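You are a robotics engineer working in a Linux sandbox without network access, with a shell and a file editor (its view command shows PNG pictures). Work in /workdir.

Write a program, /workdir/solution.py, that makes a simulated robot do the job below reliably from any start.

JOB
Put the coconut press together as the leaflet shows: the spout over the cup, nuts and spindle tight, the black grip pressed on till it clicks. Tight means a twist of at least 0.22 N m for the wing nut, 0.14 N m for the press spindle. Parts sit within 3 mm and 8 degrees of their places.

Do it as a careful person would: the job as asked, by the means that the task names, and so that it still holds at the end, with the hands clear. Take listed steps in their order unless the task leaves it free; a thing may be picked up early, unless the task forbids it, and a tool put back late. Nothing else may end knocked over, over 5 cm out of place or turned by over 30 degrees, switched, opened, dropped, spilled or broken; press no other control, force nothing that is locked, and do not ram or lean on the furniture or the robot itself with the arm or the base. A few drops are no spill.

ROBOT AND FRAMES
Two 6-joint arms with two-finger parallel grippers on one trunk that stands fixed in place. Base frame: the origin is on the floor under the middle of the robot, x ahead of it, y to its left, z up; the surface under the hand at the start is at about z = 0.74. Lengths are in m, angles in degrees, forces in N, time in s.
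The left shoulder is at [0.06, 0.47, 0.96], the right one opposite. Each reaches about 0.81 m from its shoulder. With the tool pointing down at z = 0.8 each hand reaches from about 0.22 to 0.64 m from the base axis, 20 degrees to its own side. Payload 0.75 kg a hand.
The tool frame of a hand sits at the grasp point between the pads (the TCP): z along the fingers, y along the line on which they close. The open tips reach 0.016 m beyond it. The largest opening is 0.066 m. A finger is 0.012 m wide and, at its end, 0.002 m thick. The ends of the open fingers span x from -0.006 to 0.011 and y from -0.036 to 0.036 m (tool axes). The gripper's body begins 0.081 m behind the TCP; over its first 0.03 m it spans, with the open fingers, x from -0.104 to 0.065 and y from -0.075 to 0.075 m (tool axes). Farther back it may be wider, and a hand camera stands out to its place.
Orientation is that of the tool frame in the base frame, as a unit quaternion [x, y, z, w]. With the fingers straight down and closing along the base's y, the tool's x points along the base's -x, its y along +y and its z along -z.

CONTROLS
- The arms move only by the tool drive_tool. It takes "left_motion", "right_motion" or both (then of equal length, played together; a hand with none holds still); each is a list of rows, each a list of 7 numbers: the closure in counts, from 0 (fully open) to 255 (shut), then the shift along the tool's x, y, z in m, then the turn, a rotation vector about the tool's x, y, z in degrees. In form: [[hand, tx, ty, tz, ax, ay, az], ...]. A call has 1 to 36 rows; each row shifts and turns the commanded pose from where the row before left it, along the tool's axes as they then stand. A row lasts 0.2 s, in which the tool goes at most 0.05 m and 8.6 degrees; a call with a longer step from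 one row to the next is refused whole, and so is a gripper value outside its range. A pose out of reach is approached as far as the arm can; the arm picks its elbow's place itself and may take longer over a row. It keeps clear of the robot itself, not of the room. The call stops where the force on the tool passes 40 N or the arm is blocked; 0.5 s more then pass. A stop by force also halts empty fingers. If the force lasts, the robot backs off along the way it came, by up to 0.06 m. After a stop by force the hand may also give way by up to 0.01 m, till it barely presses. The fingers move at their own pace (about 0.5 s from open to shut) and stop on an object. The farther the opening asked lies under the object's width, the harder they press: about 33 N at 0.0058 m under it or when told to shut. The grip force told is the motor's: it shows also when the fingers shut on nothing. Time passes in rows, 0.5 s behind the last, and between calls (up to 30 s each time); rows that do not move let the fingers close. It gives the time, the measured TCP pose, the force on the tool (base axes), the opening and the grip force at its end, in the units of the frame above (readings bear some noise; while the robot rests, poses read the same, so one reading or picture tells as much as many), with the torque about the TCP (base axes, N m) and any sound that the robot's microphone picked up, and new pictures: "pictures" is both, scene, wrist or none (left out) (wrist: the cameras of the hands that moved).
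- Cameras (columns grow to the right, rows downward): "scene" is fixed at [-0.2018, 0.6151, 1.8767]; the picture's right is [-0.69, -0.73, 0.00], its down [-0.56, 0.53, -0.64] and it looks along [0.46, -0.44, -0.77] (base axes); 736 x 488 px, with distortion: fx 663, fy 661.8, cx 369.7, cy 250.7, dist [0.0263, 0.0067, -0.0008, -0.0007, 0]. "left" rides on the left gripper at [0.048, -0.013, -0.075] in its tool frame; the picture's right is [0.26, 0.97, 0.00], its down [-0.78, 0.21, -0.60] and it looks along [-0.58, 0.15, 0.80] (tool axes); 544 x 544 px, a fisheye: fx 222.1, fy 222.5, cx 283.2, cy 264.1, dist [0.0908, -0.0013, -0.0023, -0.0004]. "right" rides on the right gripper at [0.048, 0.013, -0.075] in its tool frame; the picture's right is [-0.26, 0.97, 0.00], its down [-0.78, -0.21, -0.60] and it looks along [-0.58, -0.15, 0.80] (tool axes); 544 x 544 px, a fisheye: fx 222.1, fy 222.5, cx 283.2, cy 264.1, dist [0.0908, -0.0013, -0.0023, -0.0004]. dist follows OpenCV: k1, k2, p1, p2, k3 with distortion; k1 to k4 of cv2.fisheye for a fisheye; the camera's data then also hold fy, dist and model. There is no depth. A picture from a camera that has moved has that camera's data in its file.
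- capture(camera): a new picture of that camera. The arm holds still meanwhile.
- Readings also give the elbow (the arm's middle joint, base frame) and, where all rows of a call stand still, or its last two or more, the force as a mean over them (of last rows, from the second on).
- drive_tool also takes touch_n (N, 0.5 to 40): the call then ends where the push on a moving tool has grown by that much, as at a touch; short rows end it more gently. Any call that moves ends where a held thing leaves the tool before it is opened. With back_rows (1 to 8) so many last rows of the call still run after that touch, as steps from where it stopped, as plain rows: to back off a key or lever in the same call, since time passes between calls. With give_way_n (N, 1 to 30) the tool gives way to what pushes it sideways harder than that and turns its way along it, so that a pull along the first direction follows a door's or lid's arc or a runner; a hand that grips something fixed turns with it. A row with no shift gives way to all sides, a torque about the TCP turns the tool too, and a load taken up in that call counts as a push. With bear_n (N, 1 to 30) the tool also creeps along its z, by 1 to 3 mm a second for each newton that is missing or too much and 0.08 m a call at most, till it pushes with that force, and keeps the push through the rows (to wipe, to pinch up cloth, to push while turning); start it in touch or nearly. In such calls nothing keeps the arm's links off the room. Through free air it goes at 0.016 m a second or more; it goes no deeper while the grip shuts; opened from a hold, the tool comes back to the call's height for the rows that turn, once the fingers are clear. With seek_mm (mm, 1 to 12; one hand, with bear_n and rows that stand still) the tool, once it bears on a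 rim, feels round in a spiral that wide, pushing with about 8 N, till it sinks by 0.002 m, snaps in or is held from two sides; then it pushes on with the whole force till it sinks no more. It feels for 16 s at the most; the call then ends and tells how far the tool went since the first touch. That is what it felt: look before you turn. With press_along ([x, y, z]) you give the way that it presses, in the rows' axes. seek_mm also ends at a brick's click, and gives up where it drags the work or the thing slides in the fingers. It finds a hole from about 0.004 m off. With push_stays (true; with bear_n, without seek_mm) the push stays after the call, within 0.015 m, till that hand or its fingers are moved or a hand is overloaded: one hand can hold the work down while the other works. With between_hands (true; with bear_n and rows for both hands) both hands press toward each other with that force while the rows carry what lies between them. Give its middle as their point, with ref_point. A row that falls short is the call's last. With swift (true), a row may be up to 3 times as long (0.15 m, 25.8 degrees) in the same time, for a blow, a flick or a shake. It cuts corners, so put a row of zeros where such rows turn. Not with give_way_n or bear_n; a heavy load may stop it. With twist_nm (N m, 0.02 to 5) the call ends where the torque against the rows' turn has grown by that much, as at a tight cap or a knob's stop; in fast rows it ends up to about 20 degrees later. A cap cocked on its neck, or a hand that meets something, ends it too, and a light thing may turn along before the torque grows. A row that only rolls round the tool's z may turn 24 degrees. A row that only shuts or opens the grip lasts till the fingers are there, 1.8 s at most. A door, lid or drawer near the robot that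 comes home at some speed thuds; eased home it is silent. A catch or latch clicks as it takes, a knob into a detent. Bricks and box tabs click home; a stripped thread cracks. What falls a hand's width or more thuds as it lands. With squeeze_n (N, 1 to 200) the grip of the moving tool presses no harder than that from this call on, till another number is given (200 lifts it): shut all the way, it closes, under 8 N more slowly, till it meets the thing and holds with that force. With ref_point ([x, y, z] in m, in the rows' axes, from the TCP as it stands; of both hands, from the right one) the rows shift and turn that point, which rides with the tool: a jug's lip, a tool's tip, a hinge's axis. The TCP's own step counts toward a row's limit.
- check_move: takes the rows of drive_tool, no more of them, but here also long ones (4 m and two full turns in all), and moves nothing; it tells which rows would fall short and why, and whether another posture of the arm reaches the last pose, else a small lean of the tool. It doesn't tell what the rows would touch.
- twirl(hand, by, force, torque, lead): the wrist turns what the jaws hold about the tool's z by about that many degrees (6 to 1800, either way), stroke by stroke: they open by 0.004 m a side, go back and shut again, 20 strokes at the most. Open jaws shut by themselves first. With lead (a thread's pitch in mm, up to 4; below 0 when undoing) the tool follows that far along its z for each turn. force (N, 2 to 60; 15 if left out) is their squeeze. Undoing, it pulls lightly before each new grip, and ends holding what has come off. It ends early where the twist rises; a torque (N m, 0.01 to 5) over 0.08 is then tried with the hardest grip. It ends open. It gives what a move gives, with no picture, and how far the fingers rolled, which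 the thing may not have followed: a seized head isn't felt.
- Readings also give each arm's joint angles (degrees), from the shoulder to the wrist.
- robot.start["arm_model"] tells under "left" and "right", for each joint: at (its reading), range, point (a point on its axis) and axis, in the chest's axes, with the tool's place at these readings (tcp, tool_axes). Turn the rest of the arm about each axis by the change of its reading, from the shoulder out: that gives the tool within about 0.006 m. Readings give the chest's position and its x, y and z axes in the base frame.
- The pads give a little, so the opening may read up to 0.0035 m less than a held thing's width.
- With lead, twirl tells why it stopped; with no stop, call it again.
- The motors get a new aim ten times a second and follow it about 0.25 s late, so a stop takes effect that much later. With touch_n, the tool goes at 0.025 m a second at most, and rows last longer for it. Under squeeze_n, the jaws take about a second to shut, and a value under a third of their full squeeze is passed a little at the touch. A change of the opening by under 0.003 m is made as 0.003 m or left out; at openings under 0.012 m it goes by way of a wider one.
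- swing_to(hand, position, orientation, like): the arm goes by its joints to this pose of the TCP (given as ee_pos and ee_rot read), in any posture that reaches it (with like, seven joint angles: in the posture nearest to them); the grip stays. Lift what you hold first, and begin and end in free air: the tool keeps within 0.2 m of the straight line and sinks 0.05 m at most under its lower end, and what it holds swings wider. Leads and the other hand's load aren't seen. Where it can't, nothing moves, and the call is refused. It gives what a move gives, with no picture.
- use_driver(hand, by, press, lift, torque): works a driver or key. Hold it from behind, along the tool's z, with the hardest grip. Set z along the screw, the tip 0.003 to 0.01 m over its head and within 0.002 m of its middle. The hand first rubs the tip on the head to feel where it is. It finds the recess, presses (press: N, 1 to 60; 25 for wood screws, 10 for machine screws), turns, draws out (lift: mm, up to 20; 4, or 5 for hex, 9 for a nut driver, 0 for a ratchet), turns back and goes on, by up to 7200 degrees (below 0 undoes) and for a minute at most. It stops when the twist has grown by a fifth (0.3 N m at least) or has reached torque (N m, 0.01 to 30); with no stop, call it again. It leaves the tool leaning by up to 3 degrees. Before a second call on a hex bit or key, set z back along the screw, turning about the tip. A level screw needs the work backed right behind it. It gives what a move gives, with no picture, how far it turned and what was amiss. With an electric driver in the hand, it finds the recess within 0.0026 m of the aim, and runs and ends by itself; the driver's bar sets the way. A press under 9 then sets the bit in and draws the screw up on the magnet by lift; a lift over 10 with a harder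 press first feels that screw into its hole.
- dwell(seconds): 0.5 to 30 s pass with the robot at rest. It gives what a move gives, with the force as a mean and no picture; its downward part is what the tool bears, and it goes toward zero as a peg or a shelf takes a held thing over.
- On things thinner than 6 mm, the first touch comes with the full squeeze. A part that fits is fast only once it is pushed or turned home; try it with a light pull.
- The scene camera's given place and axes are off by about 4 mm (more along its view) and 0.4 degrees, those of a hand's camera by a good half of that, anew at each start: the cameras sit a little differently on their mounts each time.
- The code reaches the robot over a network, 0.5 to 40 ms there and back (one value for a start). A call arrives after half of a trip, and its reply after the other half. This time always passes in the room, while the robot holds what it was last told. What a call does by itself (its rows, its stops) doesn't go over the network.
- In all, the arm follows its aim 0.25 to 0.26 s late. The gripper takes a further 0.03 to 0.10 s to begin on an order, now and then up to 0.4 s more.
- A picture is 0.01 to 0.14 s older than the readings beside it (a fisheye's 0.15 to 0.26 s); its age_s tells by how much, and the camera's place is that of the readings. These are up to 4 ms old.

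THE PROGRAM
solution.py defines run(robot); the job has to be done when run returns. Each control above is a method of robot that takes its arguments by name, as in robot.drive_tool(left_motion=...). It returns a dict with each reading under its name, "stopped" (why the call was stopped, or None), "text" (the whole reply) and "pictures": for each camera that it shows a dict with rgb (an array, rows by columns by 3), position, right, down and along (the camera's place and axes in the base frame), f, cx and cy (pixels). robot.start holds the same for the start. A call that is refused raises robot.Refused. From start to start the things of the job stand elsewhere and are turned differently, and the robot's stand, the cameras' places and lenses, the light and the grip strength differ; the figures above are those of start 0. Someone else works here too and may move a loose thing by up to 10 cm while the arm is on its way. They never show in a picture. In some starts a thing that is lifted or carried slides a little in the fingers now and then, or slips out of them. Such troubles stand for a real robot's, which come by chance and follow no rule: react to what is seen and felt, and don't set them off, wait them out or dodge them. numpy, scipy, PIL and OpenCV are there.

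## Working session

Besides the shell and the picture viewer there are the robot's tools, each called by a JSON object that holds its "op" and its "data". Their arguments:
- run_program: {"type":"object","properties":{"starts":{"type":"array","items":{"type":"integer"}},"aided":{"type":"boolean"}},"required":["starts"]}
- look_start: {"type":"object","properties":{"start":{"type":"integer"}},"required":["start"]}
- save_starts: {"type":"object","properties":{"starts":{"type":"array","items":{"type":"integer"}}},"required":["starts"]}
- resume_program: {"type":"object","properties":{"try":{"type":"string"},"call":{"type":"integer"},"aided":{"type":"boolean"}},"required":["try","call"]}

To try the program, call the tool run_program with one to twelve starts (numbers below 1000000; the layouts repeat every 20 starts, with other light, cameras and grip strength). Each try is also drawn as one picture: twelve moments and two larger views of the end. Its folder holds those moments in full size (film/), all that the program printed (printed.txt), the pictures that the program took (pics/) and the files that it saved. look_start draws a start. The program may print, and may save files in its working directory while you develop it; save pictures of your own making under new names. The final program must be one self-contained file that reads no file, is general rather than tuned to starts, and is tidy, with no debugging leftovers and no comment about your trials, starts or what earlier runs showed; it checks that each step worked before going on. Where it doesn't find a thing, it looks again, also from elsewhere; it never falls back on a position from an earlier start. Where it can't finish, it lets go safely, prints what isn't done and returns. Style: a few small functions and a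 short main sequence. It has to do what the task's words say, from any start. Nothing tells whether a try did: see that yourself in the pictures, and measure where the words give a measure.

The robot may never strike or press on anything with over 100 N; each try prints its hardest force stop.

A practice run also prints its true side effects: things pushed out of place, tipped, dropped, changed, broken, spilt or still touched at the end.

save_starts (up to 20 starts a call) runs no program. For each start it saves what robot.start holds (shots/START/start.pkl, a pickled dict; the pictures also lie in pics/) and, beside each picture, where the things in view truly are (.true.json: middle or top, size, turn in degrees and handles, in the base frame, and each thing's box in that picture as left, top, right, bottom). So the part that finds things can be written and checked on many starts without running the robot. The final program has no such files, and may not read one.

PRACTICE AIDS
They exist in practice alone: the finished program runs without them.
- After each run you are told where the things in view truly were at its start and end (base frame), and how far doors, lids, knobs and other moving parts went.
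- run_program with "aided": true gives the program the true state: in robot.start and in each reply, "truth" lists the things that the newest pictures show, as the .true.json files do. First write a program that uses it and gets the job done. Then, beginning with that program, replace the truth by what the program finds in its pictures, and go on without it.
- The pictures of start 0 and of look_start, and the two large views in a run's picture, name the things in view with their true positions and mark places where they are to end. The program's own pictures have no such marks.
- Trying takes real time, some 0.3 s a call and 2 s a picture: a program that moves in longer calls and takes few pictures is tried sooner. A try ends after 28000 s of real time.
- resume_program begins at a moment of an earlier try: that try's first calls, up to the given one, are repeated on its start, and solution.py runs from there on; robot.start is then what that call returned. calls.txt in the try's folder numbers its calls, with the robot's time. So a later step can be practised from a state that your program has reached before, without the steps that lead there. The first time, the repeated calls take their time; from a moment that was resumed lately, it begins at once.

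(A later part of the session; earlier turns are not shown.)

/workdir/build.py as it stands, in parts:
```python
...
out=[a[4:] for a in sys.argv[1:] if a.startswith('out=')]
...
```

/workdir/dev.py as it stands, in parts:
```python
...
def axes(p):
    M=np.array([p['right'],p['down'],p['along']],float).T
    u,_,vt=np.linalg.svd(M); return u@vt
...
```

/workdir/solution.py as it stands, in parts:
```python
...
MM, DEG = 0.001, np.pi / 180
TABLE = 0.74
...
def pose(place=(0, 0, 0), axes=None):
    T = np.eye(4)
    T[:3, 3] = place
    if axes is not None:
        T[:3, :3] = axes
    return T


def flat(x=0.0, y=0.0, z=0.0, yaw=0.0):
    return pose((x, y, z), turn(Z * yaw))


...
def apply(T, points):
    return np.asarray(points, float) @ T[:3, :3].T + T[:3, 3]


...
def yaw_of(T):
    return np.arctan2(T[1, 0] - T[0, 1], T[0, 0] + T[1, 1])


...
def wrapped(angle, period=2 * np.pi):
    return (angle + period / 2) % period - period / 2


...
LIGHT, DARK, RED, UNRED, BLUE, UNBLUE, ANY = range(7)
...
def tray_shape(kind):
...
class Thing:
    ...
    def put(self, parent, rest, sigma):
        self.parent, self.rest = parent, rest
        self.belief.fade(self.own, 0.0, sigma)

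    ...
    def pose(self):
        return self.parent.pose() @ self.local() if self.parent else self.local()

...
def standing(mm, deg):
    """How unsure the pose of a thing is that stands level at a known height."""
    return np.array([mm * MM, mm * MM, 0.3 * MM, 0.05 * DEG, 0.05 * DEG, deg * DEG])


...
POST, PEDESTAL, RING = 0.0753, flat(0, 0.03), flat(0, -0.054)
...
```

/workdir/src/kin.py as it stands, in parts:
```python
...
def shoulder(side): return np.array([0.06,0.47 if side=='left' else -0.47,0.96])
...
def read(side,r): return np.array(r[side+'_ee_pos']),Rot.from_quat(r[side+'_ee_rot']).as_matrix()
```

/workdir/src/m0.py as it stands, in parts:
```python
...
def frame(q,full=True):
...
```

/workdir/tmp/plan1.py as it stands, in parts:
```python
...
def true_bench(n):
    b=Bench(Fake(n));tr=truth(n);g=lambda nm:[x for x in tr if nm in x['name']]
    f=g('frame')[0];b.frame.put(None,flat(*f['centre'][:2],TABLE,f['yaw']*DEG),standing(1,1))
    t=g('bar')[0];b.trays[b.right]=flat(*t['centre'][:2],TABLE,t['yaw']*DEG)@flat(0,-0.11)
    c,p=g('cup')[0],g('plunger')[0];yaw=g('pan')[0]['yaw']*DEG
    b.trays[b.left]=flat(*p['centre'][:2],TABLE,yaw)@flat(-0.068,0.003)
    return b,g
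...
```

```bash
cd /workdir; cat p/zz_debug.py p/x5.py build.py dev.py tmp/plan1.py
```

```text
import pickle as _pickle, time as _time, traceback as _tb, base64 as _b64, zlib as _zlib
np.set_printoptions(suppress=True, precision=2, linewidth=220)
LOG, TRUTH = [], {}


def _light(r):
    return {k: ({c: {a: b for a, b in p.items() if a != "rgb"} for c, p in v.items()} if k == "pictures" else v) for k, v in r.items()}


class Spy:
    def __init__(self, robot):
        self._r, self.start, self.Refused, self.n = robot, robot.start, robot.Refused, 0
        if RESUME:
            self.ck = _pickle.loads(_zlib.decompress(_b64.b64decode(RESUME)))
            self.start, self.n = self.ck["start"], self.ck["n"]

    def __getattr__(self, name):
        def call(**kw):
            r = getattr(self._r, name)(**kw)
            self.n += 1
            LOG.append(dict(n=self.n, tool=name, kw=kw, reply=_light(r)))
            if r.get("truth"):
                TRUTH["now"] = r["truth"]
            extra = [l for l in r["text"].splitlines() if not l.startswith(("time", "left_", "right_", "chest", "left joints", "right joints", "truth", "pic", "stops so far", "stopped in"))]
            if r.get("stopped") or extra:
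                print("   #%d %s: %s %s" % (self.n, name, r.get("stopped"), " / ".join(extra)[:400]))
            return r
        return call


def _all(bench):
    return [bench.frame] + bench.parts + [bench.left.camera, bench.right.camera]


def _state(bench):
    owners = _all(bench) + [bench.left, bench.right, None]
    B = bench.frame.belief
    return dict(n=SPY.n, start=_light(SPY.start), x=B.x.copy(), P=B.P.copy(), trays={a.side: T for a, T in bench.trays.items()},
                things=[(owners.index(t.parent), t.rest) for t in _all(bench)],
                arms=[(a.aim.copy(), a.lag.copy(), a.closure, _light(a.reply)) for a in (bench.left, bench.right)])


def checkpoint(bench, name):
    print("CHECKPOINT", name, SPY.n, "t=%.0f" % max(bench.left.reply["time"], bench.right.reply["time"]))
    _pickle.dump(_state(bench), open("ck_%d.pkl" % SPY.n, "wb"))


def restore(bench, ck):
    owners = _all(bench) + [bench.left, bench.right, None]
    bench.frame.belief.x, bench.frame.belief.P = ck["x"].copy(), ck["P"].copy()
    bench.trays = {getattr(bench, s): T for s, T in ck["trays"].items()}
    for t, (p, rest) in zip(_all(bench), ck["things"]):
        t.parent, t.rest = owners[p], rest
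    for a, (aim, lag, closure, reply) in zip((bench.left, bench.right), ck["arms"]):
        a.take_in(reply)
        a.aim, a.lag, a.closure = aim, lag, closure


def setup(robot):
    bench = Bench(robot)
    if RESUME:
        restore(bench, SPY.ck)
    return bench


_plain_look = Bench.look


def _look(self, arm):
    look = _plain_look(self, arm)
    ck = _state(self)
    LOG[-1]["state"] = dict(ck, start=None, P=ck["P"].astype(np.float64))
    return look


Bench.look = _look
_plain_sees = Look.sees


def _sees(self, thing, *a, **k):
    before = thing.pose()
    ok = _plain_sees(self, thing, *a, **k)
    print("     #%d sees %s %s %.2f/%.2f" % (SPY.n, thing.name, ok, self.fit.score, self.fit.shown), "moved", (thing.pose()[:3, 3] - before[:3, 3]) * 1e3,
          "own", thing.belief.x[thing.own] / spread(1, 1))
    return ok


Look.sees = _sees


def report(bench, arm, tag, goal=None):
    r, F = arm.reply, bench.frame.pose()
    s = "#%d %s: frame %s %.1f | tcp %s gap %.1f F %s T %s aim-q %s" % (SPY.n, tag, F[:2, 3] * 1e3, yaw_of(F) / DEG, arm.pose()[:3, 3] * 1e3, arm.gap * 1e3,
        np.array(r[arm.side + "_ft_force"]), np.array(r[arm.side + "_wrist_torque"]), (arm.aim - arm.q) / DEG)
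    if goal is not None:
        s += " miss %s %s" % ((arm.pose()[:3, 3] - goal[:3, 3]) * 1e3, between(goal, arm.pose())[3:] / DEG)
    print(s)


_plain_run = run


def run(robot):
    global SPY
    SPY, t = Spy(robot), _time.process_time()
    try:
        _plain_run(SPY)
    except Exception:
        _tb.print_exc(file=__import__("sys").stdout)
    finally:
        print("calls", SPY.n, "cpu %.0f" % (_time.process_time() - t))
        _pickle.dump((_light(SPY.start), LOG), open("log.pkl", "wb"))
def run(robot):
    bench = setup(robot); L, R = bench.left, bench.right; frame = bench.frame
    for arm in (bench.left, bench.right):
        arm.move(drawn_in(arm, at_height(arm.pose(), HIGH + 0.01)))
    bench.park(L)
    bench.find_frame(bench.right)
    arm = R
    hold = PEDESTAL @ pointing((-POST, 0, 0.14), 0) @ pose((-0.004, 0, 0))
    travel(arm, raised(frame.pose() @ hold, 0.10), HIGH)
    bench.look(arm).sees(frame)
    arm.move(raised(frame.pose() @ hold, 0.03), 0.02)
    bench.look(arm).sees(frame)
    arm.move(frame.pose() @ hold, 0.01); arm.settle(frame.pose() @ hold)
    arm.shut(); report(bench, arm, "holds")
    z0, offset = arm.pose()[2, 3], arm.aim - arm.q
    def leg(way, count, up):
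        P0 = frame.pose(); p0 = apply(P0, (-POST, 0.03, 0))
        for i in range(count):
            F = frame.pose()
            T = at_height(F @ pose(np.array(way) * 0.012) @ hold, z0)
            arm.glide(T, 0.01)
            post = apply(arm.pose(), (0.004, 0, 0)); old = apply(F, (-POST, 0.03, 0))
            d = F[:3, :3].T @ (post - old)
            N = F @ flat(-POST + d[0], 0.03 + d[1], 0, -d[1] / 0.22) @ flat(POST, -0.03)
            frame.put(None, flat(*N[:2, 3], TABLE, yaw_of(N)), spread(2, 0.5) * [1, 1, 0.5, 1, 1, 5])
            if i % 2 or i == count - 1: bench.look(arm).sees(frame)
            print("   step", d[:2] * 1e3, "turn %.1f" % (wrapped(yaw_of(frame.pose()) - yaw_of(F)) / DEG), "post in tool", apply(inv(arm.pose()) @ frame.pose(), (-POST, 0.03, 0.14)) * 1e3)
            report(bench, arm, "drag")
        p1 = apply(frame.pose(), (-POST, 0.03, 0))
        print("LEG", way, "post moved", P0[:3, :3].T @ (p1 - p0) * 1e3, "frame", between(P0, frame.pose()) / spread(1, 1))
        arm.relax(offset)
    leg((0, 1, 0), 9, 0)
    leg((0, -1, 0), 10, 0)
    leg((-1, 0, 0), 8, 0)
    arm.open_to(0.04)
    arm.move(raised(arm.pose(), 0.1))
"""python3 build.py [p/xN.py] [debug] [ck=runs/../ck_N.pkl]  ->  solution.py"""
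import sys,re,glob,base64,zlib
files=sorted(f for f in glob.glob('/workdir/p/[a-y]_*.py'))
main=[a for a in sys.argv[1:] if a.endswith('.py')]
if main: files=[f for f in files if not f.endswith('_main.py')]+main
s=''.join(re.sub(r'^from [a-z]_\w+ import \*\n','',open(f).read(),flags=re.M) for f in files).rstrip()+'\n'
ck=[a[3:] for a in sys.argv[1:] if a.startswith('ck=')]
if 'debug' in sys.argv or ck:
    s=s.replace('bench = Bench(robot)','bench = setup(robot)')
    s+='\n\nRESUME = %r\n'%(base64.b64encode(zlib.compress(open(ck[0],'rb').read())).decode() if ck else None)+open('/workdir/p/zz_debug.py').read()
else:
    s=re.sub(r'^.*# debug\n','',s,flags=re.M)
out=[a[4:] for a in sys.argv[1:] if a.startswith('out=')]
open(out[0] if out else '/workdir/solution.py','w').write(s); print(len(s.splitlines()),'lines')
import numpy as np, cv2, json, pickle
from PIL import Image
def load(path):
    p=json.load(open(path[:-4]+'.json'))
    for k in ('position','right','down','along','dist'): p[k]=np.array(p[k],float)
    p['rgb']=np.array(Image.open(path).convert('RGB'))
    return p
def axes(p):
    M=np.array([p['right'],p['down'],p['along']],float).T
    u,_,vt=np.linalg.svd(M); return u@vt
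def proj_cam(p,Q):
    Q=np.asarray(Q,float); d=p['dist']
    if p['model']=='fisheye':
        r=np.hypot(Q[...,0],Q[...,1])+1e-12; th=np.arctan2(r,Q[...,2]); t2=th*th
        s=th*(1+t2*(d[0]+t2*(d[1]+t2*(d[2]+t2*d[3]))))/r
        x,y=Q[...,0]*s,Q[...,1]*s
    else:
        a,b=Q[...,0]/Q[...,2],Q[...,1]/Q[...,2]; r2=a*a+b*b
        k=1+r2*(d[0]+r2*(d[1]+r2*d[4]))
        x=a*k+2*d[2]*a*b+d[3]*(r2+2*a*a); y=b*k+d[2]*(r2+2*b*b)+2*d[3]*a*b
    return np.stack([p['f']*x+p['cx'],p['fy']*y+p['cy']],-1)
def proj(p,P): return proj_cam(p,(np.asarray(P,float)-p['position'])@axes(p))
def ray_cam(p,uv):
    uv=np.asarray(uv,float); x=(uv[...,0]-p['cx'])/p['f']; y=(uv[...,1]-p['cy'])/p['fy']; d=p['dist']
    if p['model']=='fisheye':
        rd=np.hypot(x,y)+1e-12; th=rd.copy()
        for _ in range(30):
            t2=th*th; th=rd/(1+t2*(d[0]+t2*(d[1]+t2*(d[2]+t2*d[3]))))
        return np.stack([x/rd*np.sin(th),y/rd*np.sin(th),np.cos(th)],-1)
    a,b=x,y
    for _ in range(10):
        r2=a*a+b*b;k=1+r2*(d[0]+r2*(d[1]+r2*d[4]))
        a,b=(x-2*d[2]*a*b-d[3]*(r2+2*a*a))/k,(y-d[2]*(r2+2*b*b)-2*d[3]*a*b)/k
    v=np.stack([a,b,np.ones_like(a)],-1); return v/np.linalg.norm(v,axis=-1,keepdims=True)
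def ray(p,uv): return ray_cam(p,uv)@axes(p).T
def hit(p,uv,z):
    d=ray(p,uv); return p['position']+d*((z-p['position'][2])/d[...,2])[...,None]
def virt(p,target,fov=40,n=800,up=(0,0,1)):
    a=np.asarray(target,float)-p['position']; a/=np.linalg.norm(a)
    r=np.cross(a,up); r/=np.linalg.norm(r); d=np.cross(a,r)
    t=np.tan(np.radians(fov/2))*np.linspace(-1,1,n); X,Y=np.meshgrid(t,t)
    uv=proj(p,p['position']+a+X[...,None]*r+Y[...,None]*d).astype(np.float32)
    return cv2.remap(p['rgb'],uv[...,0],uv[...,1],cv2.INTER_CUBIC)
def plane(p,o,ex,ey,w,h,s):
    X,Y=np.meshgrid(np.arange(w)*s,np.arange(h)*s)
    uv=proj(p,np.asarray(o)+X[...,None]*np.asarray(ex)+Y[...,None]*np.asarray(ey)).astype(np.float32)
    return cv2.remap(p['rgb'],uv[...,0],uv[...,1],cv2.INTER_CUBIC)
def save(im,path): Image.fromarray(np.ascontiguousarray(im)).save(path)
def sheet(ims,cols,path):
    h=max(i.shape[0] for i in ims);w=max(i.shape[1] for i in ims)
    rows=(len(ims)+cols-1)//cols; S=np.zeros((rows*h,cols*w,3),np.uint8)
    for k,i in enumerate(ims):
        if i.ndim==2: i=np.dstack([i]*3)
        S[k//cols*h:k//cols*h+i.shape[0],k%cols*w:k%cols*w+i.shape[1]]=i
    save(S,path)
def label(im,t):
    im=np.ascontiguousarray(im).copy(); cv2.putText(im,str(t),(4,16),0,0.55,(0,0,0),3); cv2.putText(im,str(t),(4,16),0,0.55,(255,255,0),1); return im
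import sys; sys.path.insert(0,'/workdir/p')
def overlay(view,items,box=None,scale=3,pad=12,others=()):
    """items: (shape,T_cam) ; draws visible edges"""
    import b_vision as vis
    pts=[]
    for sh,T in items:
        P,t,k,w,_=vis.visible_edges(view,sh,T,list(others)+[(s,U) for s,U in items if s is not sh]); pts.append(view.pixels(vis.apply(T,P)))
    allp=np.vstack(pts)
    if box is None:
        lo=np.maximum(allp.min(0)-pad,0).astype(int); hi=np.minimum(allp.max(0)+pad,543).astype(int); box=(*lo,*hi)
    x0,y0,x1,y1=box
    if scale>50: scale=scale/max(x1-x0,y1-y0)
    M=np.array([[scale,0,-x0*scale],[0,scale,-y0*scale]],float)
    im=cv2.warpAffine(view.pic['rgb'],M,(int((x1-x0)*scale),int((y1-y0)*scale)),flags=cv2.INTER_CUBIC)
    for p,c in zip(pts,[(0,255,0),(255,0,255),(0,255,255),(255,255,0)]*5):
        for q in p: cv2.circle(im,tuple(((q-[x0,y0])*scale*16).round().astype(int)),16,c,-1,cv2.LINE_AA,4)
    return im
def zoom(rgb,box,scale,gamma=1.0,grid=20):
    x0,y0,x1,y1=box
    M=np.array([[scale,0,-x0*scale],[0,scale,-y0*scale]],float)
    im=cv2.warpAffine(rgb,M,(int((x1-x0)*scale),int((y1-y0)*scale)),flags=cv2.INTER_CUBIC)
    im=(255*(im/255.)**gamma).astype(np.uint8)
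    if grid:
        for x in range(-(-x0//grid)*grid,x1,grid):
            cv2.putText(im,str(x),(int((x-x0)*scale)-10,10),0,0.35,(255,255,0),1)
            for y in range(-(-y0//grid)*grid,y1,grid): cv2.circle(im,(int((x-x0)*scale),int((y-y0)*scale)),1,(255,255,0),-1)
        for y in range(-(-y0//grid)*grid,y1,grid): cv2.putText(im,str(y),(0,int((y-y0)*scale)+4),0,0.35,(255,255,0),1)
    return im
def mount0(side):
    import b_vision as vis
    s=1 if side=='right' else -1
    M=np.array([[-0.2588*s,0.9659,0],[-0.7753,-0.2077*s,-0.5965],[-0.5762,-0.1544*s,0.8026]]).T
    u,_,vt=np.linalg.svd(M); return vis.pose([0.048,0.013*s,-0.075],u@vt)
def pairs(run):
    import glob
    L=pickle.load(open(f'/workdir/runs/{run}/log.pkl','rb'))
    fs=sorted(glob.glob(f'/workdir/runs/{run}/pics/*.png'))[3:]; out={}
    for e in L:
        for c in e['pictures']:
            pos=e['pictures'][c]['position']
            for f in fs:
                if f.endswith(c+'.png') and np.allclose(json.load(open(f[:-4]+'.json'))['position'],pos,atol=1e-6): out[f.split('/')[-1][:-4]]=e; fs.remove(f); break
    return out
def bundle(make,q,free,obs,iters=6,verbose=True,priors=None):
    """obs: list of dict(view,T,cov,others,args). Adjusts shape parameters and poses."""
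    import b_vision as vis
    q=dict(q)
    for it in range(iters):
        H=np.eye(len(free))/0.002**2;g=np.zeros(len(free));sc=[]
        for o in obs:
            args=o.get('args',()); sh=make(q,*args); v=o['view']; o.setdefault('G',o['T'])
            F=vis.Fit(v,sh,o['T'],o['cov'],o.get('others',()),reach=o.get('reach',4)); o['T']=T=F.T; o['fit']=F; sc.append(F.score)
            if F.count==0: continue
            P,tan,uv,n,match,off,hold=F.marks; eye=vis.inv(T)[:3,3]
            uv=v.pixels(vis.apply(T,P)); miss=off-np.sum((uv-F.marks[2])*n,1)[:,None]; r=np.take_along_axis(miss,np.abs(miss).argmin(1)[:,None],1)[:,0]; r[np.abs(r)>3]=0
            P0=sh.edges(eye)[0]; from scipy.spatial import cKDTree
            idx=cKDTree(P0).query(P)[1]; Jq=[]
            for k in free:
                q2=dict(q);q2[k]+=1e-6;P1=make(q2,*args).edges(eye)[0]
                if len(P1)!=len(P0): q2[k]-=2e-6;P1=make(q2,*args).edges(eye)[0]; P1=2*P0-P1
                Jq.append(np.sum((v.pixels(vis.apply(T,P+(P1-P0)[idx]))-uv)*n,1)/1e-6)
            Jq=np.array(Jq).T
            Jp=np.stack([np.sum((v.pixels(vis.apply(vis.nudge(T,d),P))-uv)*n,1)/1e-6 for d in 1e-6*np.eye(6)],1)
            C=o['cov'] if np.ndim(o['cov'])==2 else np.diag(o['cov']**2)
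            A=Jp.T@(hold[:,None]*Jp)+np.linalg.inv(C+1e-16*np.eye(6));B=Jp.T@(hold[:,None]*Jq);K=np.linalg.solve(A,B).T
            H+=Jq.T@(hold[:,None]*Jq)-K@B; g+=Jq.T@(hold*r)-K@(Jp.T@(hold*r))
        d=np.linalg.solve(H,g)*1.3
        for k,x in zip(free,d): q[k]+=x
    if verbose: print('score',np.round(np.mean(sc),3),{k:'%.2f~%.2f'%(q[k]*1e3,s*1e3) for k,s in zip(free,np.sqrt(np.diag(np.linalg.inv(H))))})
    return q
def cov_at(G,sig):
    import b_vision as vis
    A=np.stack([vis.between(G,vis.pose(d[:3],vis.turn(d[3:]))@G)/1e-6 for d in 1e-6*np.eye(6)],1); return A@np.diag(sig**2)@A.T
def bundle(make,q,free,obs,iters=6,verbose=True,qsig=0.003):
    """obs: dicts(view,T,G(prior mean),cov,others,args,group). Shared poses within a group, anchored priors."""
    import b_vision as vis
    from scipy.spatial import cKDTree
    q=dict(q);q0=dict(q);nq=len(free)
    groups={}
    for i,o in enumerate(obs): groups.setdefault(o.get('group',('own',i)),[]).append(o); o.setdefault('G',o['T'])
    for it in range(iters):
        H=np.eye(nq)/qsig**2;g=np.array([q0[k]-q[k] for k in free])/qsig**2;sc=[];back=[]
        for os_ in groups.values():
            o=os_[0];T=o['T'];C=o['cov'] if np.ndim(o['cov'])==2 else np.diag(o['cov']**2)
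            A=np.linalg.inv(C+1e-16*np.eye(6));a=A@vis.between(T,o['G']);B=np.zeros((6,nq))
            for o in os_:
                args=o.get('args',()); sh=make(q,*args); v=o['view']
                P,tan,kind,w=vis.visible_edges(v,sh,T,o.get('others',()))
                if len(P)<5: continue
                uv,n,ln=vis.edge_lines(v,T,P,tan); w=w*np.minimum(1,ln*sh.step/3)
                off,worth=vis.edge_candidates(v,uv,n,kind,6); width=max(0.7,3*0.7**it)
                pull=worth/(1+(off/(1.5*width))**2)**2; k=pull.argmax(1); r=off[np.arange(len(k)),k]; m=pull.max(1); r[m<1e-6]=0
                hold=m*w*min(1,60/w.sum())/0.25/max(1,width)**2; o['score']=np.sum(m*w)/w.sum(); sc.append(o['score']); o['res']=(P,r,m)
                eye=vis.inv(T)[:3,3];P0=sh.edges(eye)[0];idx=cKDTree(P0).query(P)[1]; Jq=[]
                for k in free:
                    q2=dict(q);q2[k]+=1e-6;P1=make(q2,*args).edges(eye)[0]
                    if len(P1)!=len(P0):
                        q2[k]-=2e-6;P1=make(q2,*args).edges(eye)[0]; P1=2*P0-P1 if len(P1)==len(P0) else P0
                    Jq.append(np.sum((v.pixels(vis.apply(T,P+(P1-P0)[idx]))-uv)*n,1)/1e-6)
                Jq=np.array(Jq).T.reshape(len(P),nq)
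                Jp=np.stack([np.sum((v.pixels(vis.apply(vis.nudge(T,d),P))-uv)*n,1)/1e-6 for d in 1e-6*np.eye(6)],1)
                A+=Jp.T@(hold[:,None]*Jp);B+=Jp.T@(hold[:,None]*Jq);a+=Jp.T@(hold*r);H+=Jq.T@(hold[:,None]*Jq);g+=Jq.T@(hold*r)
            K=np.linalg.solve(A,B).T;H-=K@B;g-=K@a;back.append((os_,A,B,a))
        d=np.linalg.solve(H,g)
        for k,x in zip(free,d): q[k]+=float(x)
        for os_,A,B,a in back:
            T=vis.nudge(os_[0]['T'],np.linalg.solve(A,a-B@d))
            for o in os_: o['T']=T
    if verbose: print('score',np.round(np.mean(sc),3),' '.join('%s=%.2f~%.2f'%(k,q[k]*1e3,s*1e3) for k,s in zip(free,np.sqrt(np.diag(np.linalg.inv(H))))))
    return q
def mount_of(run,side,start=None):
    import vis,models
    v=vis.View(load(f'/workdir/runs/{run}/pics/000_{side}.png')); G=vis.inv(mount0(side))
    return vis.inv(vis.Fit(v,models.finger_outline(0.0659),G,cov_at(G,vis.spread(2.5,0.2))).T)

def replay(run):
    """start reply, log with pictures loaded lazily"""
    import glob
    L=pickle.load(open(f'/workdir/runs/{run}/log.pkl','rb'))
    fs=sorted(glob.glob(f'/workdir/runs/{run}/pics/*.png'))[3:]
    for e in L:
        for c in e['reply'].get('pictures',{}): e['file']=fs.pop(0); assert e['file'].endswith(c+'.png'); e['side']=c
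    return L
def with_rgb(e):
    r=dict(e['reply']);r['pictures']={e['side']:dict(r['pictures'][e['side']],rgb=np.array(Image.open(e['file']).convert('RGB')))};return r
def truth(n):
    t=[]
    for c in ('scene','left','right'):
        for x in json.load(open(f'/workdir/shots/{n}/pics/000_{c}.true.json'))['things']:
            if not any(y['centre']==x['centre'] for y in t): t.append(x)
    return t
def scatter(x,y,title='',size=(420,320),c=None,line=False):
    x,y=np.asarray(x,float),np.asarray(y,float);w,h=size;im=np.full((h,w,3),255,np.uint8)
    lo=np.array([x.min(),y.min()]);hi=np.array([x.max(),y.max()]);pad=(hi-lo)*.05+1e-9;lo-=pad;hi+=pad
    f=lambda a,b:(int((a-lo[0])/(hi[0]-lo[0])*w),int(h-(b-lo[1])/(hi[1]-lo[1])*h))
    for k in(0,1):
        s=10**np.floor(np.log10((hi[k]-lo[k])/2));s*=1 if (hi[k]-lo[k])/s<10 else 2
        for v in np.arange(np.ceil(lo[k]/s)*s,hi[k],s):
            a,b=(f(v,lo[1]),f(v,hi[1])) if k==0 else (f(lo[0],v),f(hi[0],v))
            cv2.line(im,a,b,(215,215,215),1);cv2.putText(im,'%g'%round(v,6),(a[0]+1,a[1]-3),0,.35,(90,90,90),1)
    for i in range(len(x)):
        cv2.circle(im,f(x[i],y[i]),2,[(0,0,220),(220,0,0),(0,150,0),(200,120,0)][int(c[i])%4 if c is not None else 0],-1)
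        if line and i: cv2.line(im,f(x[i-1],y[i-1]),f(x[i],y[i]),(0,0,220),1)
    cv2.putText(im,title,(40,14),0,.45,(0,0,0),1);cv2.rectangle(im,(0,0),(w-1,h-1),(0,0,0));return im
from dev import *
import time
exec(open('/workdir/solution.py').read())
class Fake:
    Refused=Exception
    def __init__(s,n): s.start=pickle.load(open(f'shots/{n}/start.pkl','rb'))
def true_bench(n):
    b=Bench(Fake(n));tr=truth(n);g=lambda nm:[x for x in tr if nm in x['name']]
    f=g('frame')[0];b.frame.put(None,flat(*f['centre'][:2],TABLE,f['yaw']*DEG),standing(1,1))
    t=g('bar')[0];b.trays[b.right]=flat(*t['centre'][:2],TABLE,t['yaw']*DEG)@flat(0,-0.11)
    c,p=g('cup')[0],g('plunger')[0];yaw=g('pan')[0]['yaw']*DEG
    b.trays[b.left]=flat(*p['centre'][:2],TABLE,yaw)@flat(-0.068,0.003)
    return b,g
if __name__=='__main__':
  for n in range(20):
    b,g=true_bench(n);t=time.time()
    goal=work_place(b);path=frame_path(b,goal)
    plans=[choose_hold(b,p) for p in (path,path[:2])]
    posts=max(norm(apply(goal@PEDESTAL,(x,0,0))[:2]-b.right.shoulder[:2]) for x in(-POST,POST))
    print(n,np.array(gap_between_trays(b))*1e3,'goal',goal[:2,3]*1e3,round(yaw_of(goal)/DEG),'posts %.3f ped %.3f'%(posts,norm((goal@PEDESTAL)[:2,3]-b.left.shoulder[:2])),len(path),[(round(c,1),a and a.side,h is not None and round(tilt_of(h)/DEG)) for c,a,h in plans],'%.1fs'%(time.time()-t))
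```

View /workdir/start0/pics/000_scene.png

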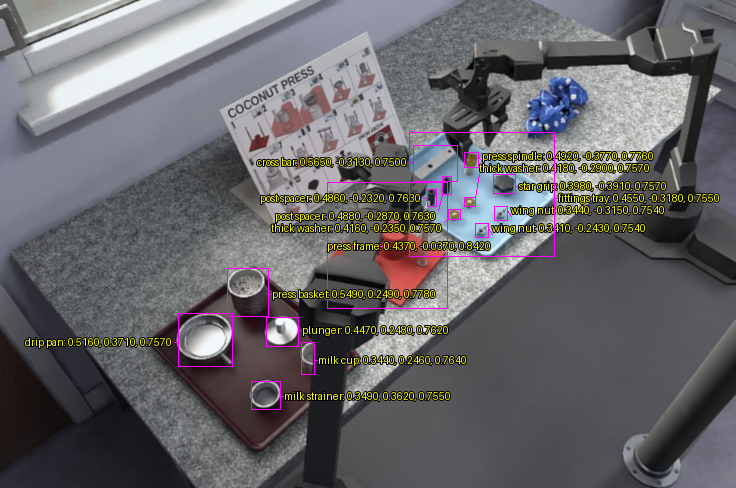

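```bash
cd /workdir; cat runs/009_start12/printed.txt | head -90; cat shots/0/pics/000_scene.true.json | head -c 5000
```

```text
     #5 sees frame True 0.74/1.00 moved [-0.04  0.14  0.  ] own [-8.15  4.98 -0.   -0.   -0.   -0.42]
     #8 sees frame True 0.72/1.00 moved [-3.34 -0.07  0.01] own [-11.42   5.66   0.01  -0.     0.     1.61]
     #10 sees frame True 0.67/0.94 moved [-0.45  0.15 -0.01] own [-11.83   5.9    0.    -0.    -0.     1.67]
#15 holds: frame [434.67 -90.5 ] 14.6 | tcp [358.91 -76.82 881.39] gap 13.7 F [2.8 4.3 0.5] T [-0.15 -0.09 -0.02] aim-q [-0.23 -1.54  0.13  0.26  0.02 -0.16]
   step [1.66 2.34] turn -0.6 post in tool [3.98 0.01 1.27]
#16 drag: frame [435.57 -88.68] 14.0 | tcp [359.14 -76.75 881.22] gap 13.9 F [-3.5 -7.2  1.7] T [0.33 0.06 0.04] aim-q [ 0.9   0.01 -0.25  0.39 -0.29  0.18]
     #18 sees frame True 0.74/0.64 moved [-0.6  -0.64  0.11] own [-0.73 -0.49  0.11  0.02  0.08  0.35]
   step [-0.72  5.79] turn -1.2 post in tool [ 6.69 -2.77  0.85]
#18 drag: frame [432.56 -85.98] 12.8 | tcp [358.57 -69.14 880.93] gap 13.9 F [ -6.4 -13.6   3.9] T [0.14 0.19 0.04] aim-q [ 1.38 -0.05 -0.21  0.61 -1.63  0.09]
   step [ 1.7  10.96] turn -2.9 post in tool [4.2  0.05 1.14]
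#19 drag: frame [431.07 -78.88] 9.9 | tcp [355.82 -61.42 881.15] gap 13.7 F [-0.2 -6.2  0.8] T [-0.2   0.19  0.09] aim-q [ 1.53 -1.58  0.39  0.84 -1.44  0.66]
     #21 sees frame True 0.73/0.67 moved [-1.89 -2.38  0.31] own [-2.17 -2.13  0.31  0.07  0.08 -0.88]
   step [-0.76 11.09] turn -3.8 post in tool [ 7.02 -2.64  0.38]
#21 drag: frame [425.59 -74.45] 6.2 | tcp [354.17 -49.07 880.81] gap 13.7 F [ -5.6 -13.7   3.8] T [0.07 0.02 0.09] aim-q [ 1.46 -0.08 -0.28  1.04 -1.15  0.32]
   step [2.02 8.68] turn -2.3 post in tool [4.19 0.18 0.68]
#22 drag: frame [425.74 -68.67] 3.9 | tcp [352.76 -43.62 880.67] gap 13.7 F [ -3.5 -13.9   4. ] T [-0.05  0.05  0.06] aim-q [ 1.94  0.04 -0.63  1.02 -0.82  0.61]
     #24 sees frame True 0.72/0.68 moved [-3.18 -2.64  0.42] own [-3.2  -2.62  0.42  0.18  0.07 -1.02]
   step [-1.59 13.46] turn -4.5 post in tool [ 8.06 -2.49 -0.02]
#24 drag: frame [418.4  -62.66] -0.6 | tcp [351.44 -29.23 880.65] gap 13.4 F [ -4.2 -12.9   1.5] T [0.12 0.01 0.05] aim-q [ 1.53  0.1  -0.84  0.98 -0.48  0.19]
   step [2.74 9.8 ] turn -2.6 post in tool [4.16 0.44 0.44]
#25 drag: frame [419.8 -56.2] -3.2 | tcp [350.43 -22.58 880.43] gap 13.2 F [ -2.3 -13.1   0.8] T [0.04 0.02 0.08] aim-q [ 2.2  -0.02 -0.81  1.08 -0.59  0.88]
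   #26 drive_tool: stopped in row 4 (right hand): the held thing left the tool; the commanded pose is now the measured one 
     #27 sees frame False 0.31/0.40 moved [0. 0. 0.] own [0. 0. 0. 0. 0. 0.]
   step [8.59 7.56] turn -2.0 post in tool [4.12 0.   1.25]
#27 drag: frame [427.57 -51.63] -5.1 | tcp [359.35 -15.21 881.3 ] gap 0.0 F [0.7 0.  2. ] T [0.05 0.07 0.06] aim-q [ 0.01 -0.02  0.01  0.    0.    0.01]
     #29 sees frame False 0.31/0.38 moved [0. 0. 0.] own [0. 0. 0. 0. 0. 0.]
   step [2.12 6.49] turn -1.7 post in tool [ 4.1  -0.01  0.05]
#29 drag: frame [429.15 -47.47] -6.8 | tcp [362.03  -9.07 880.01] gap 0.0 F [ -4.4 -12.1   2.6] T [ 0.41 -0.07  0.25] aim-q [ 0.63  0.69 -0.48  0.26 -0.5   1.13]
LEG (0, 1, 0) post moved [21.6  68.42  0.  ] frame [  5.48  43.03   0.     0.     0.   -21.38]
   step [ 0.46 -6.17] turn 1.6 post in tool [ 4.15 -0.4  12.13]
#31 drag: frame [429.93 -51.64] -5.2 | tcp [361.63 -15.48 892.19] gap 0.0 F [ 6.5 12.7 -0.1] T [-0.44  0.25 -0.22] aim-q [-0.43 -1.44  1.32 -0.41 -0.03 -1.32]
     #33 sees frame False 0.35/0.47 moved [0. 0. 0.] own [0. 0. 0. 0. 0. 0.]
   step [  1.99 -13.44] turn 3.5 post in tool [ 4.19 -0.15  8.36]
#33 drag: frame [432.79 -60.73] -1.7 | tcp [362.51 -28.82 888.4 ] gap 0.0 F [ 1.7  1.6 -1.9] T [0.03 0.   0.01] aim-q [-0.17 -1.    0.2  -0.37  0.22 -0.56]
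   step [  1.68 -11.54] turn 3.0 post in tool [ 4.12 -0.28 11.63]
#34 drag: frame [435.71 -68.37] 1.3 | tcp [363.75 -40.16 891.68] gap 0.0 F [ 2.4  3.6 -0.8] T [ 0.   -0.01  0.05] aim-q [-0.18 -0.96  0.28 -0.21  0.13 -0.11]
     #36 sees frame False 0.09/0.40 moved [0. 0. 0.] own [0. 0. 0. 0. 0. 0.]
   step [  3.18 -12.07] turn 3.1 post in tool [ 4.19 -0.16 12.64]
#36 drag: frame [440.6  -76.15] 4.4 | tcp [367.21 -52.1  892.7 ] gap 0.0 F [ 2.   3.2 -0.4] T [0.03 0.03 0.06] aim-q [-0.12 -1.    0.59 -0.43 -0.16 -0.54]
   step [  1.88 -13.13] turn 3.4 post in tool [ 4.19 -0.19 11.26]
#37 drag: frame [444.79 -84.44] 7.9 | tcp [370.08 -64.72 891.33] gap 0.0 F [2.1 3.7 0. ] T [-0.1   0.04 -0.02] aim-q [-0.2  -0.85  0.11 -0.35  0.07 -0.53]
     #39 sees frame False 0.06/0.40 moved [0. 0. 0.] own [0. 0. 0. 0. 0. 0.]
   step [  1.07 -12.03] turn 3.1 post in tool [ 4.15 -0.28 11.67]
#39 drag: frame [448.44 -91.88] 11.0 | tcp [372.77 -76.23 891.73] gap 0.0 F [ 2.7  3.4 -0.9] T [-0.05  0.01  0.  ] aim-q [-0.13 -0.82  0.1  -0.43  0.09 -0.06]
   step [  1.54 -13.99] turn 3.6 post in tool [ 4.01 -0.    1.3 ]
#40 drag: frame [ 453.42 -100.23] 14.6 | tcp [376.91 -89.46 881.32] gap 0.0 F [ 2.7  1.9 -0.5] T [-0.03  0.04  0.  ] aim-q [-0.13 -0.6   0.3  -0.41  0.02 -0.22]
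     #42 sees frame False 0.07/0.40 moved [0. 0. 0.] own [0. 0. 0. 0. 0. 0.]
   step [  0.87 -12.4 ] turn 3.2 post in tool [ 4.04 -0.06  9.22]
#42 drag: frame [ 457.83 -107.46] 17.9 | tcp [ 380.73 -101.09  889.29] gap 0.0 F [ 3.2  2.8 -1.1] T [-0.08  0.05  0.01] aim-q [-0.27 -0.79  0.04 -0.24  0.15 -0.41]
   step [  0.31 -13.08] turn 3.4 post in tool [ 4.01 -0.01  1.91]
#43 drag: frame [ 462.32 -115.  ] 21.3 | tcp [ 385.08 -113.14  881.94] gap 0.0 F [ 2.3  1.9 -0.3] T [-0.01  0.02 -0.03] aim-q [-0.25 -0.23  0.17 -0.5   0.04 -0.54]
     #45 sees frame False 0.08/0.41 moved [0. 0. 0.] own [0. 0. 0. 0. 0. 0.]
   step [  0.51 -12.82] turn 3.3 post in tool [3.95 0.1  6.11]
#45 drag: frame [ 467.35 -122.04] 24.6 | tcp [ 390.02 -124.87  886.18] gap 0.0 F [ 2.9  3.5 -0.8] T [-0.04  0.06  0.  ] aim-q [-0.31 -0.6  -0.3  -0.44  0.55 -0.49]
LEG (0, -1, 0) post moved [  42.18 -113.17    0.  ] frame [ 46.78 -69.51   0.     0.     0.    31.43]
   step [-9.49 -0.43] turn 0.1 post in tool [ 4.23 -0.04  9.12]
#47 drag: frame [ 458.89 -126.23] 24.7 | tcp [ 381.58 -128.83  889.22] gap 0.0 F [ 3.5  2.1 -1.4] T [-0.03  0.08  0.02] aim-q [-0.01 -0.82  0.22 -0.27  0.04 -0.73]
     #49 sees frame False 0.08/0.43 moved [0. 0. 0.] own [0. 0. 0. 0. 0. 0.]
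   step [-10.     0.17] turn -0.0 post in tool [ 4.09 -0.3   9.22]
#49 drag: frame [ 449.74 -130.32] 24.7 | tcp [ 372.22 -132.73  889.32] gap 0.0 F [ 2.8  2.6 -1.2] T [-0.04 -0.03 -0.01] aim-q [ 0.11 -0.61 -0.08 -0.34  0.37 -0.51]
   step [-10.62   0.12] turn -0.0 post in tool [ 4.21 -0.08  9.57]
#50 drag: frame [ 440.04 -134.69] 24.6 | tcp [ 362.71 -137.13  889.66] gap 0.0 F [ 1.1  0.7 -1.6] T [ 0.05 -0.04  0.02] aim-q [ 0.14 -0.65  0.11 -0.58  0.13  0.04]
     #52 sees frame False 0.09/0.44 moved [0. 0. 0.] own [0. 0. 0. 0. 0. 0.]
   step [-11.4    2.52] turn -0.7 post in tool [ 4.2  -0.13  9.26]
#52 drag: frame [ 428.67 -138.08] 24.0 | tcp [ 351.32 -139.64  889.35] gap 0.0 F [ 1.7  2.2 -0.4] T [-0.02  0.02 -0.02] aim-q [-0.01 -0.65  0.09 -0.42  0.24 -0.29]
   step [-9.47  2.19] turn -0.6 post in tool [ 4.27 -0.13 10.18]
#53 drag: frame [ 419.16 -140.74] 23.4 | tcp [ 341.79 -141.51  890.3 ] gap 0.0 F [ 2.7  3.6 -0.9] T [ 0.07 -0.06 -0.04] aim-q [ 0.02 -0.7   0.41 -0.64  0.22  0.  ]
     #55 sees frame False 0.10/0.41 moved [0. 0. 0.] own [0. 0. 0. 0. 0. 0.]
   step [-11.04   1.  ] turn -0.3 post in tool [ 4.21 -0.01  9.64]
#55 drag: frame [ 408.63 -144.58] 23.2 | tcp [ 331.28 -145.13  889.74] gap 0.0 F [ 2.8  1.8 -1.1] T [-0.03  0.08  0.01] aim-q [ 0.02 -0.46 -0.05 -0.49  0.33 -0.33]
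   step [-11.12   1.49] turn -0.4 post in tool [ 4.22 -0.13  9.84]
#56 drag: frame [ 397.83 -148.13] 22.8 | tcp [ 320.47 -148.03  889.93] gap 0.0 F [2.1 2.6 0.3] T [-0.06  0.02  0.02] aim-q [ 0.05 -0.52  0.14 -0.23  0.08  0.06]
     #58 sees frame False 0.10/0.44 moved [0. 0. 0.] own [0. 0. 0. 0. 0. 0.]
   step [-10.75   1.11] turn -0.3 post in tool [ 4.11 -0.02  9.76]
#58 drag: frame [ 387.5  -151.67] 22.5 | tcp [ 310.03 -151.29  889.86] gap 0.0 F [ 2.4  2.2 -0.7] T [-0.05  0.04  0.02] aim-q [-0.05 -0.52  0.17 -0.3   0.04 -0.13]
LEG (-1, 0, 0) post moved [-83.77   9.09   0.  ] frame [-84.93   6.31   0.     0.     0.    -2.13]
calls 61 cpu 5
{"time_s": 0.0, "things": [{"name": "press frame", "centre": [0.437, -0.037, 0.842], "size": [0.2, 0.18, 0.204], "yaw": -169.0, "tilt": 0, "foot_top_z": [0.74, 0.944], "box": [327, 182, 447, 308]}, {"name": "milk cup", "centre": [0.344, 0.246, 0.764], "size": [0.049, 0.049, 0.042], "yaw": -87.0, "tilt": 0, "foot_top_z": [0.743, 0.785], "box": [301, 342, 314, 374]}, {"name": "milk strainer", "centre": [0.349, 0.362, 0.755], "size": [0.054, 0.054, 0.024], "yaw": -87.0, "tilt": 0, "foot_top_z": [0.743, 0.767], "box": [251, 381, 280, 409]}, {"name": "drip pan", "centre": [0.516, 0.371, 0.757], "size": [0.105, 0.131, 0.028], "yaw": -87.0, "tilt": 0, "foot_top_z": [0.743, 0.771], "box": [178, 313, 232, 366]}, {"name": "press basket", "centre": [0.549, 0.249, 0.778], "size": [0.073, 0.073, 0.07], "yaw": -87.0, "tilt": 0, "foot_top_z": [0.743, 0.813], "box": [227, 268, 268, 316]}, {"name": "plunger", "centre": [0.447, 0.248, 0.762], "size": [0.064, 0.064, 0.038], "yaw": -87.0, "tilt": 0, "foot_top_z": [0.743, 0.781], "box": [266, 317, 298, 346]}, {"name": "post spacer", "centre": [0.486, -0.232, 0.763], "size": [0.02, 0.02, 0.04], "yaw": -87.0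, "tilt": 0, "foot_top_z": [0.743, 0.783], "box": [427, 189, 436, 206]}, {"name": "post spacer", "centre": [0.488, -0.287, 0.763], "size": [0.02, 0.02, 0.04], "yaw": -87.0, "tilt": 0, "foot_top_z": [0.743, 0.783], "box": [442, 176, 451, 194]}, {"name": "cross bar", "centre": [0.565, -0.313, 0.75], "size": [0.188, 0.03, 0.014], "yaw": -87.0, "tilt": 0, "foot_top_z": [0.743, 0.757], "box": [413, 145, 457, 181]}, {"name": "thick washer", "centre": [0.416, -0.235, 0.757], "size": [0.027, 0.027, 0.004], "yaw": -87.0, "tilt": 0, "foot_top_z": [0.755, 0.759], "box": [448, 209, 460, 219]}, {"name": "thick washer", "centre": [0.418, -0.29, 0.757], "size": [0.027, 0.027, 0.004], "yaw": -87.0, "tilt": 0, "foot_top_z": [0.755, 0.759], "box": [464, 197, 475, 206]}, {"name": "wing nut", "centre": [0.341, -0.243, 0.754], "size": [0.04, 0.018, 0.022], "yaw": -87.0, "tilt": 0, "foot_top_z": [0.743, 0.765], "box": [475, 223, 488, 237]}, {"name": "wing nut", "centre": [0.344, -0.315, 0.754], "size": [0.04, 0.018, 0.022], "yaw": -87.0, "tilt": 0, "foot_top_z": [0.743, 0.765], "box": [494, 206, 507, 220]}, {"name": "press spindle", "centre": [0.492, -0.377, 0.776], "size": [0.03, 0.03, 0.06], "yaw": -87.0, "tilt": 0, "foot_top_z": [0.746, 0.806], "box": [464, 152, 478, 167]}, {"name": "star grip", "centre": [0.398, -0.391, 0.757], "size": [0.05, 0.05, 0.029], "yaw": -87.0, "tilt": 0, "foot_top_z": [0.743, 0.772], "box": [493, 174, 515, 193]}, {"name": "fittings tray", "centre": [0.455, -0.318, 0.755], "size": [0.27, 0.34, 0.031], "yaw": -87.0, "tilt": 0, "foot_top_z": [0.74, 0.771], "box": [409, 132, 554, 256]}]}
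```

```bash
cd /workdir; cp p/g_frame.py tmp/g_frame_pedestal.py; cat > p/g_frame.py <<'EOF'
from f_bench import *
# ---------------------------------------------------------------- drawing the frame within reach

GYRATION = 0.088
CORNERS = np.array([0.1 + 0.09j, 0.1 - 0.09j, -0.1 + 0.09j, -0.1 - 0.09j])
POSTS = np.array([-POST + 0.03j, POST + 0.03j])


def on_table(T):
    """A level pose as a complex place and a yaw."""
    return complex(*T[:2, 3]), yaw_of(T)


def free_strip(bench):
    """The table between the trays: its right and left sides, and its near and far ends."""
    left, right = (apply(bench.trays[arm], tray_shape(ANY).tubes[0][0]) for arm in (bench.left, bench.right))
    both = np.r_[left[:, 0], right[:, 0]]
    return right[right[:, 0] < 0.5, 1].max() + 0.003, left[left[:, 0] < 0.5, 1].min() - 0.003, both.min(), both.max()


def crowding(strip, place, yaw):
    """How much the frame at these poses comes too near the trays, the leaflet or the table's edge."""
    low, high, near, far = strip
    corners = place[..., None] + np.exp(1j * yaw)[..., None] * CORNERS
    excess = [(low + 0.015 - corners.imag.min(-1)) / 0.005, (corners.imag.max(-1) + 0.015 - high) / 0.005,
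              (near - 0.03 - corners.real.min(-1)) / 0.02, (corners.real.max(-1) + 0.01 - far) / 0.01]
    return np.sum(np.maximum(0, excess) ** 2, 0)


def awkwardness(bench, strip, place, yaw):
    """How ill the frame stands for the right arm to reach over its posts and for the left one to load it."""
    left, right = (complex(*arm.shoulder[:2]) for arm in (bench.left, bench.right))
    posts = place[..., None] + np.exp(1j * yaw)[..., None] * POSTS
    excess = [(abs(posts - right).max(-1) - 0.51) / 0.012, (abs(posts.mean(-1) - left) - 0.57) / 0.03,
              (abs(wrapped(yaw - 167 * DEG)) - 15 * DEG) / (5 * DEG), (0.32 - place.real) / 0.01]
    return np.sum(np.maximum(0, excess) ** 2, 0) + crowding(strip, place, yaw)


def dragged(place, yaw, post, step):
    """Where the frame gets to when a post is pulled by a step, both given in the frame's axes."""
    spin = (np.conj(post) * step).imag / (GYRATION ** 2 + abs(post) ** 2)
    return place + np.exp(1j * (yaw + spin / 2)) * (step - 1j * spin * post) * np.sinc(spin / 2 / np.pi), yaw + spin


def next_pull(bench):
    """The post and the step that begin the best pair of pulls, or None where the frame stands well."""
    strip, (place, yaw) = free_strip(bench), map(np.array, on_table(bench.frame.pose()))
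    x, y, yaws = np.meshgrid(np.arange(0.32, 0.4, 0.005), np.arange(*strip[:2], 0.003), np.radians(np.arange(150, 186, 3)))
    costs = awkwardness(bench, strip, x + 1j * y, yaws)
    if awkwardness(bench, strip, place, yaw) < 1.5 * costs.min() + 2:
        return None
    best = np.argmin(costs + abs(wrapped(yaws - yaw)))
    steps = np.outer([0.008, 0.016, 0.03, 0.045, 0.06, 0.08], np.exp(1j * np.radians(np.arange(0, 360, 15))))
    post, step = (grid.ravel() for grid in np.meshgrid(POSTS, steps))
    cost = 0.0
    for weight in (0.5, 1):
        way = [dragged(place[..., None], yaw[..., None], post, share * step) for share in (0, 0.5, 1)]
        reach = np.max([abs(p + np.exp(1j * a) * post - complex(*bench.right.shoulder[:2])) for p, a in way], 0)
        place, yaw = way[-1]
        left = np.hypot(abs(place - (x + 1j * y).flat[best]), 0.15 * wrapped(yaw - yaws.flat[best]))
        cost = (np.array(cost)[..., None] + weight * left + 0.001 * sum(crowding(strip, *at) for at in way[1:])
                + 0.02 * (np.maximum(0, reach - 0.66) / 0.03) ** 2 + (reach > 0.73))
    first = np.argmin(cost.min(1))
    return post[first], step[first]
EOF
cat > tmp/plan2.py <<'EOF'
import sys
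sys.argv=['x']
__name__='x'
exec(open('tmp/plan1.py').read().replace("/workdir/solution.py","/workdir/tmp/sol.py"))
rng=np.random.default_rng(0)
for n in range(20):
    b,g=true_bench(n);t=time.time();strip=free_strip(b);out=[];worst=1
    for k in range(25):
        a=next_pull(b)
        if a is None: break
        post,step=a; p,y=on_table(b.frame.pose())
        real=step+0.003*complex(*rng.normal(size=2))
        for s in (.25,.5,.75,1):
            p2,y2=dragged(p,y,post,real*s)
            c=p2+np.exp(1j*y2)*CORNERS; worst=min(worst,c.imag.min()-strip[0],strip[1]-c.imag.max())
        b.frame.put(None,flat(p2.real,p2.imag,TABLE,y+(y2-y)*(1+.1*rng.normal())),standing(1,1))
        out.append('%s%.0f'%('AB'[int(post.real>0)],abs(step)*1e3))
    p,y=on_table(b.frame.pose())
    posts=p+np.exp(1j*y)*POSTS
    print(n,np.round(np.array(strip)*1e3),'end',np.round(p*1e3),round(y/DEG),'posts %.3f ped %.3f'%(abs(posts-complex(*b.right.shoulder[:2])).max(),abs(posts.mean()-complex(*b.left.shoulder[:2]))),'margin %.0f'%(worst*1e3),len(out),' '.join(out),'%.1fs'%(time.time()-t))
EOF
python3 build.py out=tmp/sol.py; python3 - < tmp/plan2.py
```

```text
Traceback (most recent call last):
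  File "/workdir/build.py", line 6, in <module>
    s=''.join(re.sub(r'^from [a-z]_\w+ import \*\n','',open(f).read(),flags=re.M) for f in files).rstrip()+'\n'
      ~~~~~~~^^^^^^^^^^^^^^^^^^^^^^^^^^^^^^^^^^^^^^^^^^^^^^^^^^^^^^^^^^^^^^^^^^^^^^^^^^^^^^^^^^^^
  File "/workdir/build.py", line 6, in <genexpr>
    s=''.join(re.sub(r'^from [a-z]_\w+ import \*\n','',open(f).read(),flags=re.M) for f in files).rstrip()+'\n'
                                                       ~~~~^^^
FileNotFoundError: [Errno 2] No such file or directory: 'out=tmp/sol.py'
Traceback (most recent call last):
  File "<stdin>", line 4, in <module>
  File "<string>", line 3, in <module>
FileNotFoundError: [Errno 2] No such file or directory: '/workdir/tmp/sol.py'
```

```bash
cd /workdir; sed -i "s/if a.endswith('.py')\]/if a.endswith('.py') and '=' not in a]/" build.py; python3 build.py out=tmp/sol.py; python3 - < tmp/plan2.py
```

```text
1050 lines
0 [-181.  173.  274.  628.] end (364-26j) 146 posts 0.514 ped 0.595 margin 25 2 B80 A60 0.2s
1 [-245.  113.  243.  592.] end (345-27j) 158 posts 0.518 ped 0.592 margin 7 2 A80 A16 0.1s
2 [-222.  132.  286.  626.] end (368-35j) 151 posts 0.517 ped 0.607 margin 22 8 B80 B80 A80 B80 B80 A80 B60 A30 0.6s
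3 [-128.  178.  279.  636.] end (330-23j) 179 posts 0.540 ped 0.589 margin 13 2 B80 B60 0.1s
4 [-136.  199.  270.  643.] end (328-28j) -179 posts 0.538 ped 0.592 margin 4 5 B80 A80 B30 A16 B8 0.4s
5 [-312.   51.  258.  644.] end (326-69j) 175 posts 0.498 ped 0.627 margin 14 6 B80 B80 B80 B80 A80 B16 0.4s
6 [-234.   75.  278.  634.] end (355-55j) 168 posts 0.518 ped 0.625 margin 15 2 B80 A60 0.1s
7 [-248.  123.  254.  639.] end (354-27j) 149 posts 0.510 ped 0.591 margin 10 7 B80 B80 B80 B80 A80 A60 B16 0.5s
8 [-249.   34.  273.  637.] end (338-75j) 180 posts 0.508 ped 0.638 margin -5 8 A80 B80 B80 B80 B80 B80 B30 A16 0.5s
9 [-123.  164.  263.  643.] end (319-14j) -178 posts 0.544 ped 0.576 margin 4 4 B80 B80 B80 B60 0.3s
10 [-172.  220.  270.  642.] end (359-16j) 151 posts 0.525 ped 0.586 margin 29 2 B80 A60 0.2s
11 [-235.  120.  264.  634.] end (356-20j) 150 posts 0.519 ped 0.587 margin 12 3 B80 B80 A45 0.2s
12 [-262.   98.  264.  634.] end (345-43j) 154 posts 0.499 ped 0.605 margin 15 6 B80 B80 B80 A80 B60 A80 0.4s
13 [-266.  110.  267.  629.] end (353-31j) 156 posts 0.517 ped 0.598 margin 4 5 B80 B80 B80 A60 B30 0.4s
14 [-154.  143.  256.  637.] end (337-9j) 160 posts 0.529 ped 0.573 margin 19 2 B80 A60 0.1s
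15 [-232.  122.  280.  631.] end (372-31j) 154 posts 0.527 ped 0.607 margin 22 6 B80 B80 B80 A80 B80 A30 0.3s
16 [-145.  202.  253.  627.] end (341-4j) 147 posts 0.523 ped 0.565 margin 11 5 B80 B80 A80 B80 A16 0.3s
17 [-142.  184.  264.  635.] end (330-36j) 180 posts 0.531 ped 0.600 margin 7 4 B80 B80 B30 B8 0.3s
18 [-230.  169.  236.  571.] end (351-24j) 146 posts 0.509 ped 0.587 margin 34 4 B80 B80 A80 A80 0.3s
19 [-229.   82.  267.  637.] end (313-45j) -177 posts 0.517 ped 0.602 margin 2 8 B80 B80 B80 A80 B80 B80 A16 B16 0.5s
```

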